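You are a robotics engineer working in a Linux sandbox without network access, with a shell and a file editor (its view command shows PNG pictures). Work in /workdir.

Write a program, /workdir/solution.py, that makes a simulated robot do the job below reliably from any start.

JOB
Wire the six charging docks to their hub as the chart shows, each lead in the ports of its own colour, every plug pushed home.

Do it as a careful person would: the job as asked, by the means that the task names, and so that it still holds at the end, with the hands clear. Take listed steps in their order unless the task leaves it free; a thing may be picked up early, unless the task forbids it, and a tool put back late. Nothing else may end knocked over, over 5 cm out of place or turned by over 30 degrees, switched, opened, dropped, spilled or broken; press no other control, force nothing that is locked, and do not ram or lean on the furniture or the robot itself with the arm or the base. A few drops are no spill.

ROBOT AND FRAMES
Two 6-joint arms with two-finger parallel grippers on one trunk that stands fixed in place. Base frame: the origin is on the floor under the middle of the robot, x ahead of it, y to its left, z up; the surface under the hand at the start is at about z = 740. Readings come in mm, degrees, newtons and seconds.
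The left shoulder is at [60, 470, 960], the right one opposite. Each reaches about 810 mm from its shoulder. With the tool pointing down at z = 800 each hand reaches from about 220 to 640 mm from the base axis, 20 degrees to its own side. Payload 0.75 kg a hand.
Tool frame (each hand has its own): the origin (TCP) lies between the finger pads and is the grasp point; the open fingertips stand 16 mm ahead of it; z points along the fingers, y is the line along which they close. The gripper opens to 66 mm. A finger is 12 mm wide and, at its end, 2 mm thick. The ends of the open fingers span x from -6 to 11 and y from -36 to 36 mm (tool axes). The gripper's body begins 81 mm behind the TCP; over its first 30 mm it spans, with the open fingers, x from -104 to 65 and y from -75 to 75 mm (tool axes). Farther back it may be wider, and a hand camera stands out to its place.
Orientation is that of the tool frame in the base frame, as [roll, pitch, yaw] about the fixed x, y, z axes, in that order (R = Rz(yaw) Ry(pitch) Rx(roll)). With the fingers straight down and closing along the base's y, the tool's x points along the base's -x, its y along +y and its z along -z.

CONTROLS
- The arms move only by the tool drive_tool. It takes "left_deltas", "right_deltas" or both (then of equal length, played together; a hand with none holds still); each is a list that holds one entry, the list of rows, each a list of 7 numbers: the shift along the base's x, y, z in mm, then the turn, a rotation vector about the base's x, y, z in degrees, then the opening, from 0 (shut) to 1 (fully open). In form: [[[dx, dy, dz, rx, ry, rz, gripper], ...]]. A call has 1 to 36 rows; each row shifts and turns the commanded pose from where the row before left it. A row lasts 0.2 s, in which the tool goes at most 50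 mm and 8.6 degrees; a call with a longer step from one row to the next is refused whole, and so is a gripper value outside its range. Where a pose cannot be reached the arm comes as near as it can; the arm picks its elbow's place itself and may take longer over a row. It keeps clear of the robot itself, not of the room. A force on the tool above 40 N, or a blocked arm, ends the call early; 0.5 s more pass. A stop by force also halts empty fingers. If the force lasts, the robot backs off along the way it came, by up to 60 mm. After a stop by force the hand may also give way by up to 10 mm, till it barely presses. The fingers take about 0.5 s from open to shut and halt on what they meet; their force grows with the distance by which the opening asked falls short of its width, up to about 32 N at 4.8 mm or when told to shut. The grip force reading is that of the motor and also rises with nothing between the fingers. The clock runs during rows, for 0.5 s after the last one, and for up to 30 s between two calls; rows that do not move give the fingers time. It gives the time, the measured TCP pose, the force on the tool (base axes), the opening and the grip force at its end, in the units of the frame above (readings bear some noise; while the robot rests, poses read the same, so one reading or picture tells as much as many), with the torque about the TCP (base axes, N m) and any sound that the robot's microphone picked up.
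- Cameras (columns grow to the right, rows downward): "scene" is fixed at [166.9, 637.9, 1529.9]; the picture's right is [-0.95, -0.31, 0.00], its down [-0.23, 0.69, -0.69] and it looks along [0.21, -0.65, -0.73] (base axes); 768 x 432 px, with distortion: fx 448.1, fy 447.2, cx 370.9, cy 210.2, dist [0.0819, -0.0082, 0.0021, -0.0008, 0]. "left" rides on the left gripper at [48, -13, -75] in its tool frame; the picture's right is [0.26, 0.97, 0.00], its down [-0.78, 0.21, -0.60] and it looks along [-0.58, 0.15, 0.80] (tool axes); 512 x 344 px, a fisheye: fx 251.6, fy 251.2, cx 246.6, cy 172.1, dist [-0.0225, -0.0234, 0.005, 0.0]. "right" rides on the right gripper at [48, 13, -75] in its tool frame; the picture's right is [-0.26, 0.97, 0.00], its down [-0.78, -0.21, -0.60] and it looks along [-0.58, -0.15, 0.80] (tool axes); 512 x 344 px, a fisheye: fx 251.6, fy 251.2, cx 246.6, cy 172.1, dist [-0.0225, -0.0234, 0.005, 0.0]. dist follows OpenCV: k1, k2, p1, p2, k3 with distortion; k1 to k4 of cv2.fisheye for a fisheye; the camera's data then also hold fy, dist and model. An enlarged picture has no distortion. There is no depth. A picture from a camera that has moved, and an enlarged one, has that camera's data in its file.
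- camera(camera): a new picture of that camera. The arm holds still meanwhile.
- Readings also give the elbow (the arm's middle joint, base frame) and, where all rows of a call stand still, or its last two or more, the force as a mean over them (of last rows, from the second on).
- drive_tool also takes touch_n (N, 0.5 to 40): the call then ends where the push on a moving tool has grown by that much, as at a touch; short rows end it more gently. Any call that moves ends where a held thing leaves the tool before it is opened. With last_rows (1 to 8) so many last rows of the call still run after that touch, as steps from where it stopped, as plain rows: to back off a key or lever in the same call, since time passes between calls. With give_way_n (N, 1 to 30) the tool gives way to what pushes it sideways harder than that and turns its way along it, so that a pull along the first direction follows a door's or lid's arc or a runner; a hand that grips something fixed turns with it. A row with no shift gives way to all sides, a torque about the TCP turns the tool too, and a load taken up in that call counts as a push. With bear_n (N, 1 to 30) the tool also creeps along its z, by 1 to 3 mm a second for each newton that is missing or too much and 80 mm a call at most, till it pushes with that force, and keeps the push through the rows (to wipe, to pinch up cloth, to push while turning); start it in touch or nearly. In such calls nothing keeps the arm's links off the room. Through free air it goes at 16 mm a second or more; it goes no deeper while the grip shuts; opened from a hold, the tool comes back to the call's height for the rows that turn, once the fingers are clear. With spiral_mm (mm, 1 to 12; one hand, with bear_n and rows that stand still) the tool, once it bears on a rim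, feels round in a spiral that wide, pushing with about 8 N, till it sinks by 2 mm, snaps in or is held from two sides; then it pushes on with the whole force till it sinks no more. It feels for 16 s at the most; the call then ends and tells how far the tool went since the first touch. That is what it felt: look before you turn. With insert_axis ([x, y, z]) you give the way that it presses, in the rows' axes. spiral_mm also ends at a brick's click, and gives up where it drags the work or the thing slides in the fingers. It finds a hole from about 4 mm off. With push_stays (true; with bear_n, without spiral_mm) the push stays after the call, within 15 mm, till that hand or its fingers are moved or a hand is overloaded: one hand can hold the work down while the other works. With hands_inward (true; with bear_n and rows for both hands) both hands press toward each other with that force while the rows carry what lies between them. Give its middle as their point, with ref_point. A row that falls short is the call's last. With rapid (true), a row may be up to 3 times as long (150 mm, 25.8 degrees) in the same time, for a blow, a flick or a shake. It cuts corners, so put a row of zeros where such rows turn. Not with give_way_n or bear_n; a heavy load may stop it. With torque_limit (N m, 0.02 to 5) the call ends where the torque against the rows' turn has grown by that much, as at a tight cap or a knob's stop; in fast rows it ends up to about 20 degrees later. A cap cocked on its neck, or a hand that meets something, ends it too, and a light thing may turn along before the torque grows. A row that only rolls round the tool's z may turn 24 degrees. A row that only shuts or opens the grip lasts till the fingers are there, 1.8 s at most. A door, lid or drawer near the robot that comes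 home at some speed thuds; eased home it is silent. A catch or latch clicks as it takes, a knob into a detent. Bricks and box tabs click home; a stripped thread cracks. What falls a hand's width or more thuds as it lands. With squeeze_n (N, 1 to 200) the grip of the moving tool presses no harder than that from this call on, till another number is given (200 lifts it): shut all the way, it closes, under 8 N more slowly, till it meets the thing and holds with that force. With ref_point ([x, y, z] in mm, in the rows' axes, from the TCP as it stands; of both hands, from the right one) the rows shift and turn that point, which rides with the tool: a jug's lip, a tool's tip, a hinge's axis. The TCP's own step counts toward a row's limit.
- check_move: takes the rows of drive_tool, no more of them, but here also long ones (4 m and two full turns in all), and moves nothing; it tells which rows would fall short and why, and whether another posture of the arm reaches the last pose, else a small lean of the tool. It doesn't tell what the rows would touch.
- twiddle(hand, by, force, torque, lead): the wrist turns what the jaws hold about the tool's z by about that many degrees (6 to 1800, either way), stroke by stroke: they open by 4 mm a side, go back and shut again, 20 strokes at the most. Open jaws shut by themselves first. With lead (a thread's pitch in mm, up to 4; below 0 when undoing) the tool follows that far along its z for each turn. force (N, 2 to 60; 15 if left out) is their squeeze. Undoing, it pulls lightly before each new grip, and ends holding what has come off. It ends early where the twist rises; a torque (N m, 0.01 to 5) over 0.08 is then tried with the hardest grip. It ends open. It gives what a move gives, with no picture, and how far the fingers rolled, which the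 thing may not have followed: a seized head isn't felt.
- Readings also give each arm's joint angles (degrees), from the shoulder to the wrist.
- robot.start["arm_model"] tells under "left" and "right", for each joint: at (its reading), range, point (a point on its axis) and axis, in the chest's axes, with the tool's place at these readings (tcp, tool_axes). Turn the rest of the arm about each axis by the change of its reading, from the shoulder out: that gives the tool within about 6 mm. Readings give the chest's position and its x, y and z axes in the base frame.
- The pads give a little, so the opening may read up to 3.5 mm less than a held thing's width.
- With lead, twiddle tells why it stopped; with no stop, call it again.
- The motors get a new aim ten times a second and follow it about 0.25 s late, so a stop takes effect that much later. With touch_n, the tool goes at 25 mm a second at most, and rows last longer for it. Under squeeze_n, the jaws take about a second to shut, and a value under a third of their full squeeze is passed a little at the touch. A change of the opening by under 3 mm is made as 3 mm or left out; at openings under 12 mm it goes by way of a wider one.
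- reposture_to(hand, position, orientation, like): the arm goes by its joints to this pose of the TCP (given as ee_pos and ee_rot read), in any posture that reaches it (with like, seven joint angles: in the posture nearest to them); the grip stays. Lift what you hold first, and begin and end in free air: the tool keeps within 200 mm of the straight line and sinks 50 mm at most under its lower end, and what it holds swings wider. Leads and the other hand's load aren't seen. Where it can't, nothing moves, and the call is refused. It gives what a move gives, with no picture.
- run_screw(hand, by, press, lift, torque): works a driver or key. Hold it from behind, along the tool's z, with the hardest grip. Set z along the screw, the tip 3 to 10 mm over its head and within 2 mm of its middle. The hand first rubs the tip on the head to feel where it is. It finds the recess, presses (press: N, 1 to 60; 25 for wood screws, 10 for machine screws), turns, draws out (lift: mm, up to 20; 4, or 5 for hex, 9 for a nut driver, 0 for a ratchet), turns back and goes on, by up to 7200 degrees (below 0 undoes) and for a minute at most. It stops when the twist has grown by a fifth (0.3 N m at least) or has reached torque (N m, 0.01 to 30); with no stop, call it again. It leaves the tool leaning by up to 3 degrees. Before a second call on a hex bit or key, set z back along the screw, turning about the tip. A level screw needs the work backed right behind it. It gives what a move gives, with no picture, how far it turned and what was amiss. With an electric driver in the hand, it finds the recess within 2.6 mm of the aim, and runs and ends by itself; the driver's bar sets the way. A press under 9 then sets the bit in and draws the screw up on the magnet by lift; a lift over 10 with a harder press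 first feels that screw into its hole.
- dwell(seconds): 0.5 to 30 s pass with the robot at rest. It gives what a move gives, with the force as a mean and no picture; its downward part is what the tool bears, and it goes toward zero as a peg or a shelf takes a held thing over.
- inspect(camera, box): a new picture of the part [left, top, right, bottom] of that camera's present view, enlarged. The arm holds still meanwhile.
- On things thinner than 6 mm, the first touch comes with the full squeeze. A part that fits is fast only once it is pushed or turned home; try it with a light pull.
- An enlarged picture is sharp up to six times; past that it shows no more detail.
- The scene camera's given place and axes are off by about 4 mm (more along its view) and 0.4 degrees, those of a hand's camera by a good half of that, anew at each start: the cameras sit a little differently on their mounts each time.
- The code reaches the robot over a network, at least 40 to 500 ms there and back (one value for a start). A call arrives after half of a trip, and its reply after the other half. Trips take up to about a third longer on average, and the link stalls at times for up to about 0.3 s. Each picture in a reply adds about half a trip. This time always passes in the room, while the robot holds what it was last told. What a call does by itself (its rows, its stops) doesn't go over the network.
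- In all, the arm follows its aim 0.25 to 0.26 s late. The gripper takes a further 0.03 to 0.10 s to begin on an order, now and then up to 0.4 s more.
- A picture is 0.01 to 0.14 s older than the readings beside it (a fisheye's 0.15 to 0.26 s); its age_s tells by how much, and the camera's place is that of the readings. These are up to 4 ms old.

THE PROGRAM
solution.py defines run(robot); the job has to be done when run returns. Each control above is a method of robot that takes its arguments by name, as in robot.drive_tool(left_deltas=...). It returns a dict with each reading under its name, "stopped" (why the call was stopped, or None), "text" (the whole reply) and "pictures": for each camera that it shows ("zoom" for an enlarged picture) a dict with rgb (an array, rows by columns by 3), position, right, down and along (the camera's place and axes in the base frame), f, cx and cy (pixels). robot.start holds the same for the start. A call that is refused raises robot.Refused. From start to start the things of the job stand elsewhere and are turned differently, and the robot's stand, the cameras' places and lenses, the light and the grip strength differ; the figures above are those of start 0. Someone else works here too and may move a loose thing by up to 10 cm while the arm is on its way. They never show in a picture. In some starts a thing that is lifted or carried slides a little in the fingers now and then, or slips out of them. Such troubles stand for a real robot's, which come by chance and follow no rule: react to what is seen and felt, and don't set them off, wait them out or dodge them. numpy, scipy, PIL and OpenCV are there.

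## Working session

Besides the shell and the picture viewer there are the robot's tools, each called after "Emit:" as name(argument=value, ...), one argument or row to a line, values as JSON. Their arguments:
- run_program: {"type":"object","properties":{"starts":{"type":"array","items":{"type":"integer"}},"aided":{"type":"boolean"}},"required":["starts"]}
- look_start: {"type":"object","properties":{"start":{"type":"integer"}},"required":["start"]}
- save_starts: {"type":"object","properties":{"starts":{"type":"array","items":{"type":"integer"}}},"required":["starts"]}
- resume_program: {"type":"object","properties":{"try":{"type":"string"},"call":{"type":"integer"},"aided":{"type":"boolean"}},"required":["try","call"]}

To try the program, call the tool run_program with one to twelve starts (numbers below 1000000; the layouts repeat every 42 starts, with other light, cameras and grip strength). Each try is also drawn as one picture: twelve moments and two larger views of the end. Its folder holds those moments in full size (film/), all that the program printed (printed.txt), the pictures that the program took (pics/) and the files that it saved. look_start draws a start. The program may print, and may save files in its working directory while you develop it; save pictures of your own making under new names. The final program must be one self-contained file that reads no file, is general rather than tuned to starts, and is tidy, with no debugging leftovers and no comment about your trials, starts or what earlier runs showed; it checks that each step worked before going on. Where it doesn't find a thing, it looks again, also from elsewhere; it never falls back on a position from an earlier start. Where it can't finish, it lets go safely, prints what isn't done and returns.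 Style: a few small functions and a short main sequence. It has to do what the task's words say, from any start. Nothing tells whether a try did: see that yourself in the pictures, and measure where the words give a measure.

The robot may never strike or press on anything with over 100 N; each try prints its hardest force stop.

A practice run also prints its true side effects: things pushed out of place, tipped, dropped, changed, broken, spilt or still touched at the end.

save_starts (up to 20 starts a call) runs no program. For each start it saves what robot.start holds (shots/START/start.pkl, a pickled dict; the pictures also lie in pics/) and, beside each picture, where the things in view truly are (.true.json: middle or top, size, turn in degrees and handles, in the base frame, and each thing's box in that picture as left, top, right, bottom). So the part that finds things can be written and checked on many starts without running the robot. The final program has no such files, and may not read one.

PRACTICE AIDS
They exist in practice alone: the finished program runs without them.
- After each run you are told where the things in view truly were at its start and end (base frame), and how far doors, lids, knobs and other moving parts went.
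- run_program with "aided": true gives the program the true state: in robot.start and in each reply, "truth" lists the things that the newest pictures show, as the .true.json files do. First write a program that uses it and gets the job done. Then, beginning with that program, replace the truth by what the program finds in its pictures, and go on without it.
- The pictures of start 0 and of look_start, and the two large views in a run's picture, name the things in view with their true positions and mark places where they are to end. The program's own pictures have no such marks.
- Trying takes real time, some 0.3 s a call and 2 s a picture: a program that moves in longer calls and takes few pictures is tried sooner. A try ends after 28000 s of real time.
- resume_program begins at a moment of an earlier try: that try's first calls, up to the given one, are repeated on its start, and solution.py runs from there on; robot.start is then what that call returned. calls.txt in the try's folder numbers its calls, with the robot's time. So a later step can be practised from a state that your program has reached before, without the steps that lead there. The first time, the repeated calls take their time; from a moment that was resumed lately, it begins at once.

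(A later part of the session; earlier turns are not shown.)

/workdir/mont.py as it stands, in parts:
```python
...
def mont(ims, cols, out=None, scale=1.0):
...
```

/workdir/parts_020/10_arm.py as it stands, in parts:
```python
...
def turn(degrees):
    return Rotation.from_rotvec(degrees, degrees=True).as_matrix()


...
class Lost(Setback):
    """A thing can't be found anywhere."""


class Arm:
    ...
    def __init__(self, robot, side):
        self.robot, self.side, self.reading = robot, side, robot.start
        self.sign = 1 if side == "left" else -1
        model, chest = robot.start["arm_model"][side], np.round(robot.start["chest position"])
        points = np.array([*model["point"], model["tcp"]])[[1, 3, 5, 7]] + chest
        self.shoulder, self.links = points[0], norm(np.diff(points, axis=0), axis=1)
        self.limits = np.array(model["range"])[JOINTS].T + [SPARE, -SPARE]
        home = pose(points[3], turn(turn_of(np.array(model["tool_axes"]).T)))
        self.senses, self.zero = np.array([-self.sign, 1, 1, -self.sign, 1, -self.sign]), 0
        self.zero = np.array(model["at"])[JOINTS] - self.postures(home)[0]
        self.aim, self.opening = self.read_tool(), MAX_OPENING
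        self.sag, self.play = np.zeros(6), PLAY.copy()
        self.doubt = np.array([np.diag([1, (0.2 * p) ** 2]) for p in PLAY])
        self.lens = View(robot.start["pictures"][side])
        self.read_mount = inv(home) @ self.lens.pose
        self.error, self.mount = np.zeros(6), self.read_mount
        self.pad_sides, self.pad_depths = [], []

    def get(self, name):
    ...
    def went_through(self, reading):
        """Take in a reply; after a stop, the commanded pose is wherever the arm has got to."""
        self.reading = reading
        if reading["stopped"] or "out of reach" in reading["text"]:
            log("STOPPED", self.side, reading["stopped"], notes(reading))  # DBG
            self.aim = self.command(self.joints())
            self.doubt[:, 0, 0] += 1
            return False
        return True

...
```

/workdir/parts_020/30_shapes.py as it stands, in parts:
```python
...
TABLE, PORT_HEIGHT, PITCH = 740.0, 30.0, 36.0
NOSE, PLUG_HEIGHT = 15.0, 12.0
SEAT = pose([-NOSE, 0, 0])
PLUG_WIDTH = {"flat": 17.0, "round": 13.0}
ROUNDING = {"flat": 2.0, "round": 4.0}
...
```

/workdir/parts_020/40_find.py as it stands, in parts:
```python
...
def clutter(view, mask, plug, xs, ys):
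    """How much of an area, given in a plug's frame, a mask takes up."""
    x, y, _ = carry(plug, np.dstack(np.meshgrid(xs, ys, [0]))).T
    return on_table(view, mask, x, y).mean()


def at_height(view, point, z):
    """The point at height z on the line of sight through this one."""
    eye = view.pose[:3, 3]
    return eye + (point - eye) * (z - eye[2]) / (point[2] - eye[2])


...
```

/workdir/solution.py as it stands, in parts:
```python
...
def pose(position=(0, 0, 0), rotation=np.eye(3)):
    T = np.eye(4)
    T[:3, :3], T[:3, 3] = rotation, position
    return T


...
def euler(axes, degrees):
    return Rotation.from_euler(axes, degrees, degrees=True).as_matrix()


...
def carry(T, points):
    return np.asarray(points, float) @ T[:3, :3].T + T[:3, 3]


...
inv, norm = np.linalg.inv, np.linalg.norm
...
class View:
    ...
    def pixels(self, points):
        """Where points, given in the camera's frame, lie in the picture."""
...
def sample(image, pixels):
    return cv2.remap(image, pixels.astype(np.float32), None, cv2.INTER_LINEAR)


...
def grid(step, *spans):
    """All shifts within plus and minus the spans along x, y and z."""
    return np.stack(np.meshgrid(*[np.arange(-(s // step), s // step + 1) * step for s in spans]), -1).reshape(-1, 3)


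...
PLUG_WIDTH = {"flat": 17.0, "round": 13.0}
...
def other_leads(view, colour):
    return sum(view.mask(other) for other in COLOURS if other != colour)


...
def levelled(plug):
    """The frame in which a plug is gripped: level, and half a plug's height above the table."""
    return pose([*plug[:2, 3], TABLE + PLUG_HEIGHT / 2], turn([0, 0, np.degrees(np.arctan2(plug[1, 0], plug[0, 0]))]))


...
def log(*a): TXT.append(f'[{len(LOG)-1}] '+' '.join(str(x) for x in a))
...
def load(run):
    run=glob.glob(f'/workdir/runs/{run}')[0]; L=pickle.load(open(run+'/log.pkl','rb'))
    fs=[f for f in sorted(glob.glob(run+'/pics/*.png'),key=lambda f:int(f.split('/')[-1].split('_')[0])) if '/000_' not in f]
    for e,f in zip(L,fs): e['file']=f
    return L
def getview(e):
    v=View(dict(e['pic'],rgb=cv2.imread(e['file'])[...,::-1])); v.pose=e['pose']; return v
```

```bash
cd /workdir && cat > t16.py <<'E'
import glob,re,sys
from solution import *
from multiprocessing import Pool
def one(run):
    L=load(run); out=[]
    txt=open(f'runs/{run}/log.txt').read().split('\n')
    def frac(v,colour,T,xs,ys,z=6):
        P=np.dstack([*np.meshgrid(xs,ys),np.full((len(ys),len(xs)),z)])
        return float(sample(other_leads(v,colour),v.pixels(carry(T,P))).mean())
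    last=None
    for l in txt:
        m=re.match(r'\[(\d+)\] lying (\w+) (\w+) \[([^\]]*)\] \[([^\]]*)\] \[([^\]]*)\]',l)
        if m: last=m
        if 'GRIP' in l:
            m=last; k,c,kind=int(m[1]),m[2],m[3]
            P=pose(np.array(m[5].split(),float),euler('xyz',np.array(m[6].split(),float))); v=getview(L[k]); h=PLUG_WIDTH[kind]/2
            P=levelled(P)
            a=frac(v,c,inv(v.pose)@P,np.arange(-13,13,.5),np.arange(-h+2,h-1.9,.5),4)
            b=frac(v,c,inv(v.pose)@P,np.arange(-6,11,.5),np.arange(-h-4,h+4.1,.5),6)
            out.append((run,k,c,kind,round(a,2),round(b,2)))
    return out
if __name__=='__main__':
    runs=[r.split('/')[1] for p in sys.argv[1:] for r in sorted(glob.glob(f'runs/{p}*'))]
    R=sum(Pool(4).map(one,runs),[])
    print(len(R))
    for x in sorted(R,key=lambda x:-max(x[4:]))[:30]: print(x)
E
python3 t16.py 019 020
```

```text
273
('020_start6', 52, 'green', 'flat', 0.29, 0.15)
('020_start3', 67, 'orange', 'flat', 0.14, 0.2)
('020_start12', 66, 'red', 'flat', 0.18, 0.18)
('020_start8', 71, 'green', 'flat', 0.08, 0.17)
('020_start9', 58, 'red', 'round', 0.0, 0.17)
('020_start0', 68, 'blue', 'flat', 0.0, 0.11)
('020_start13', 75, 'blue', 'flat', 0.0, 0.11)
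('020_start7', 48, 'green', 'round', 0.0, 0.11)
('020_start9', 101, 'orange', 'flat', 0.0, 0.1)
('019_start18', 73, 'yellow', 'flat', 0.0, 0.08)
('019_start0', 68, 'green', 'round', 0.0, 0.07)
('020_start7', 54, 'orange', 'flat', 0.02, 0.06)
('019_start10', 55, 'red', 'round', 0.0, 0.04)
('019_start17', 94, 'red', 'flat', 0.04, 0.04)
('019_start17', 108, 'red', 'round', 0.0, 0.04)
('019_start17', 111, 'red', 'round', 0.0, 0.04)
('019_start18', 67, 'red', 'round', 0.0, 0.04)
('019_start19', 87, 'orange', 'flat', 0.0, 0.04)
('019_start33', 71, 'red', 'round', 0.0, 0.04)
('020_start12', 69, 'red', 'flat', 0.0, 0.04)
('020_start2', 82, 'red', 'round', 0.0, 0.04)
('020_start6', 114, 'red', 'round', 0.0, 0.04)
('020_start7', 78, 'red', 'round', 0.0, 0.04)
('019_start18', 60, 'red', 'flat', 0.0, 0.03)
('019_start18', 98, 'orange', 'round', 0.03, 0.01)
('019_start19', 65, 'red', 'flat', 0.0, 0.03)
('019_start19', 68, 'red', 'flat', 0.0, 0.03)
('019_start19', 81, 'red', 'round', 0.0, 0.03)
('019_start19', 100, 'orange', 'round', 0.03, 0.01)
('019_start33', 54, 'red', 'flat', 0.0, 0.03)
```

```bash
cd /workdir && cat > t17.py <<'E'
import glob,re,sys
from solution import *
from multiprocessing import Pool
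def one(run):
    L=load(run); out=[]
    def frac(v,colour,T,xs,ys,z=6):
        P=np.dstack([*np.meshgrid(xs,ys),np.full((len(ys),len(xs)),z)])
        return round(float(sample(other_leads(v,colour),v.pixels(carry(T,P))).mean()),2)
    for k,e in enumerate(L):
        if e['tag']=='held' and 'H' in e:
            v=getview(e); c,kind=e['key']; h=PLUG_WIDTH[kind]/2
            out.append((run,k,c,kind,frac(v,c,e['H'],np.arange(-13,13,.5),np.arange(-h+2,h-1.9,.5),4),frac(v,c,e['H0'],np.arange(-13,13,.5),np.arange(-h+2,h-1.9,.5),4),frac(v,c,e['H0'],np.arange(-12,10,.5),np.arange(-h+2,h-1.9,.5),4)))
    return out
if __name__=='__main__':
    runs=[r.split('/')[1] for p in sys.argv[1:] for r in sorted(glob.glob(f'runs/{p}*'))]
    R=sum(Pool(4).map(one,runs),[])
    print(len(R))
    for x in sorted(R,key=lambda x:-max(x[4:]))[:16]: print(x)
E
python3 t17.py 019 020; for f in runs/019*/log.txt runs/020*/log.txt; do echo -n "$(grep -c snap $f) "; done
```

```text
255
('020_start6', 54, 'green', 'flat', 0.28, 0.29, 0.3)
('020_start8', 73, 'green', 'flat', 0.22, 0.21, 0.23)
('020_start6', 63, 'green', 'flat', 0.0, 0.16, 0.05)
('020_start5', 74, 'orange', 'flat', 0.0, 0.14, 0.03)
('020_start8', 88, 'green', 'flat', 0.14, 0.13, 0.12)
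('019_start17', 103, 'red', 'flat', 0.03, 0.09, 0.03)
('020_start2', 71, 'red', 'flat', 0.0, 0.08, 0.03)
('019_start17', 99, 'red', 'flat', 0.06, 0.07, 0.06)
('020_start8', 75, 'green', 'flat', 0.05, 0.03, 0.04)
('020_start6', 109, 'red', 'flat', 0.0, 0.03, 0.0)
('019_start1', 71, 'orange', 'round', 0.01, 0.0, 0.0)
('019_start10', 57, 'red', 'round', 0.01, 0.01, 0.01)
('020_start9', 103, 'orange', 'flat', 0.0, 0.01, 0.0)
('019_start0', 48, 'red', 'flat', 0.0, 0.0, 0.0)
('019_start0', 54, 'green', 'flat', 0.0, 0.0, 0.0)
('019_start0', 70, 'green', 'round', 0.0, 0.0, 0.0)
10 12 12 12 12 12 12 12 12 12 12 12 12 12 12 12 11 12 12 11 
```

```bash
cd /workdir && diff -rq parts parts_020
python3 - <<'E'
import re
def sub(path, old, new, n=1):
    s=open(path).read(); assert s.count(old)>=1, (path, old); assert n!=1 or s.count(old)==1, (path, old, s.count(old)); open(path,'w').write(s.replace(old,new))

# --- arm: remember a snap heard in any call
sub('parts/10_arm.py', "        self.pad_sides, self.pad_depths = [], []\n", "        self.pad_sides, self.pad_depths, self.heard_snap = [], [], False\n")
sub('parts/10_arm.py', "        self.reading = reading\n        if reading", "        self.reading = reading\n        self.heard_snap |= \"snap\" in reading[\"text\"]\n        if reading")
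sub('parts/10_arm.py', '"""A thing can\'t be found anywhere."""', '"""A thing can\'t be found or reached."""')

# --- finding: overlay test and cord tracing
sub('parts/40_find.py', '''def at_height(view, point, z):''', '''def overlaid(view, key, plug):
    """Whether another lead lies on top of a plug."""
    top = grid(0.5, 11, PLUG_WIDTH[key[1]] / 2 - 2, 0) + [-1, 0, 4]
    return sample(other_leads(view, key[0]), view.pixels(carry(inv(view.pose) @ plug, top))[None]).mean() > 0.07


def trace_cord(view, colour, plug):
    """Level frames, CORD_STEP apart, along the cord behind a plug as far as it shows."""
    mask, places = view.mask(colour) + 0.4 * other_leads(view, colour), [plug @ pose([-NOSE - 8, 0, 0])]
    while len(places) < 40:
        ways = [(places[-1] @ pose(rotation=turn([0, 0, bend])), 1 - abs(bend) / 300) for bend in range(-48, 49, 6)]
        scores = [weight * clutter(view, mask, way, np.arange(-10, -1), [-1, 0, 1]) for way, weight in ways]
        if max(scores) < 0.2:
            break
        places.append(ways[np.argmax(scores)][0] @ pose([-CORD_STEP, 0, 0]))
    return places


def at_height(view, point, z):''')
sub('parts/30_shapes.py', "NOSE, PLUG_HEIGHT = 15.0, 12.0\n", "NOSE, PLUG_HEIGHT = 15.0, 12.0\nCORD_LENGTH, CORD_STEP = 360.0, 4.0\n")
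E
./build.sh dbg.py && cat > t18.py <<'E'
import re,sys
from solution import *
from mont import *
ims=[]
for run,ks in eval(sys.argv[1]).items():
    L=load(run); txt=open(f'runs/{run}/log.txt').read()
    for m in re.finditer(r'\[(\d+)\] lying (\w+) (\w+) \[([^\]]*)\] \[([^\]]*)\] \[([^\]]*)\]',txt):
        k,c,kind=int(m[1]),m[2],m[3]
        if k not in ks: continue
        P=levelled(pose(np.array(m[5].split(),float),euler('xyz',np.array(m[6].split(),float))))
        j=max(i for i in range(k) if L[i]['tag']=='wide'); v=getview(L[j])
        t=time.time(); cord=trace_cord(v,c,P)
        im=cv2.resize(cv2.imread(L[j]['file']),None,fx=3,fy=3,interpolation=cv2.INTER_CUBIC)
        px=v.pixels(carry(inv(v.pose),np.array([p[:3,3] for p in cord])))*3+1
        for p in px: cv2.circle(im,tuple(p.astype(int)),2,(255,255,255),-1)
        x,y=np.clip(px[0].astype(int),240,[1536-240,1032-240]); im=im[y-240:y+240,x-240:x+240].copy()
        cv2.putText(im,f'{run[9:]}:{k} {c} {len(cord)}',(3,20),0,.7,(255,255,255),2); ims.append(im)
mont(ims,4,'v/a.png',.8)
E
python3 t18.py "{'020_start6':[52,56,68],'020_start8':[71,136,138,140],'020_start9':[58,74,76,101],'020_start0':[58,68],'020_start12':[66],'020_start7':[48],'020_start3':[67]}"
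```

```text
(no output)
```

View /workdir/v/a.png

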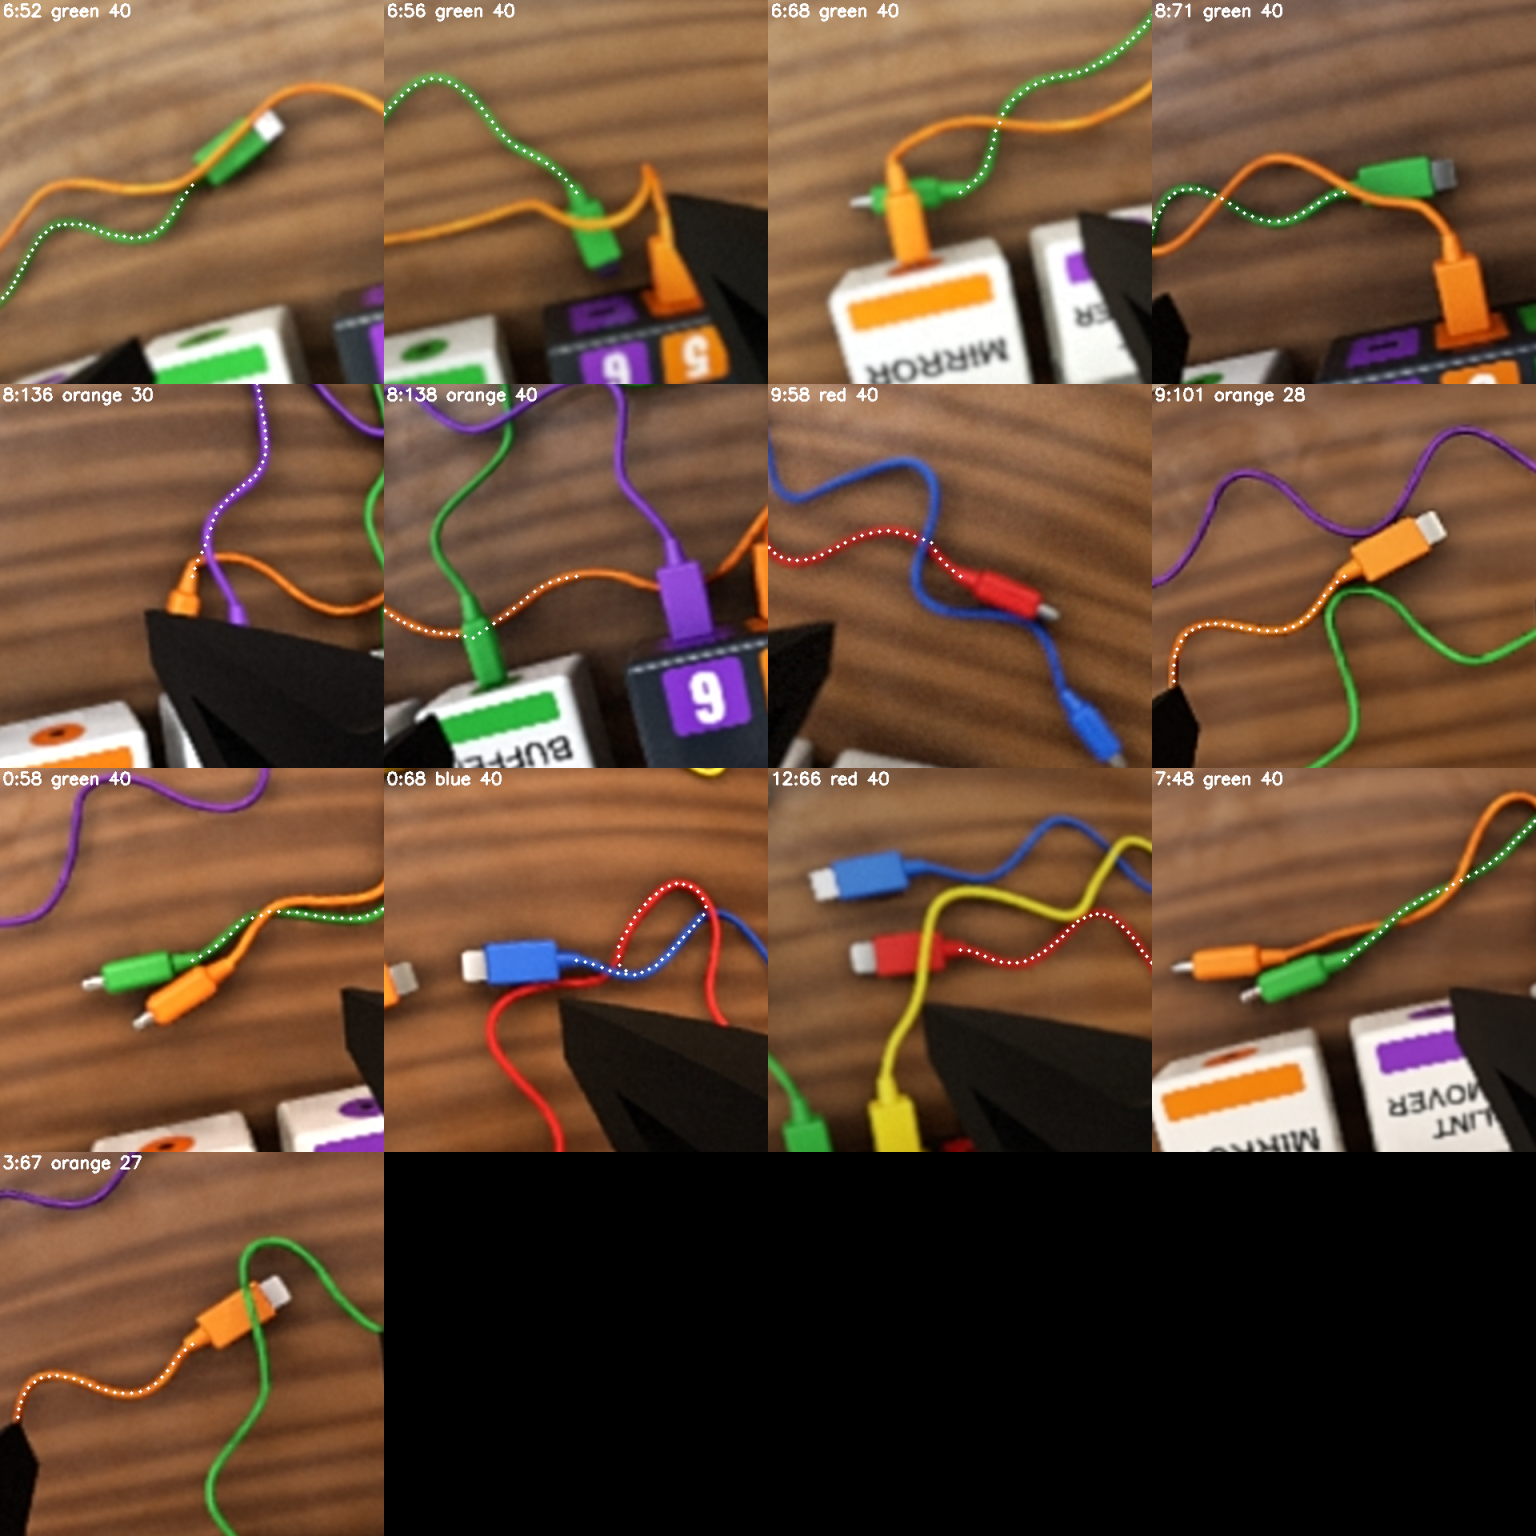

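```bash
cd /workdir && python3 - <<'E'
def sub(path, old, new, n=1):
    s=open(path).read(); assert s.count(old)==1, (path, old, s.count(old)); open(path,'w').write(s.replace(old,new))
sub('parts/40_find.py', "+ 0.4 * other_leads(view, colour), [plug", "+ 0.25 * other_leads(view, colour), [plug")
sub('parts/40_find.py', "1 - abs(bend) / 300) for bend in range(-48, 49, 6)]", "1 - abs(bend) / 300) for bend in range(-72, 73, 6)]")
sub('parts/40_find.py', "np.arange(-10, -1), [-1, 0, 1]) for way, weight in ways]\n        if max(scores) < 0.2:", "np.arange(-12, -1), [-1, 0, 1]) for way, weight in ways]\n        if max(scores) < 0.12:")
E
./build.sh dbg.py; python3 t18.py "{'020_start6':[52,56,68],'020_start8':[71,136,138,140],'020_start9':[58,73,75,77,101],'020_start0':[58,68],'020_start12':[66],'020_start7':[48]}"; grep -n "lying blue round" runs/020_start9/log.txt | head -5
```

```text
197:[77] lying blue round [0.98 0.59] [469.44  47.06 742.5 ] [ 2.19  2.81 -7.52]
201:[79] lying blue round [0.99 0.59] [469.19  46.62 742.91] [ 2.56  2.65 -7.7 ]
205:[81] lying blue round [0.98 0.6 ] [469.14  46.94 742.1 ] [ 2.47  2.82 -7.47]
209:[83] lying blue round [0.99 0.59] [469.17  46.81 742.43] [ 2.2   3.13 -7.59]
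212:[85] lying blue round [0.99 0.59] [469.2   46.91 742.63] [ 2.31  2.71 -7.63]
```

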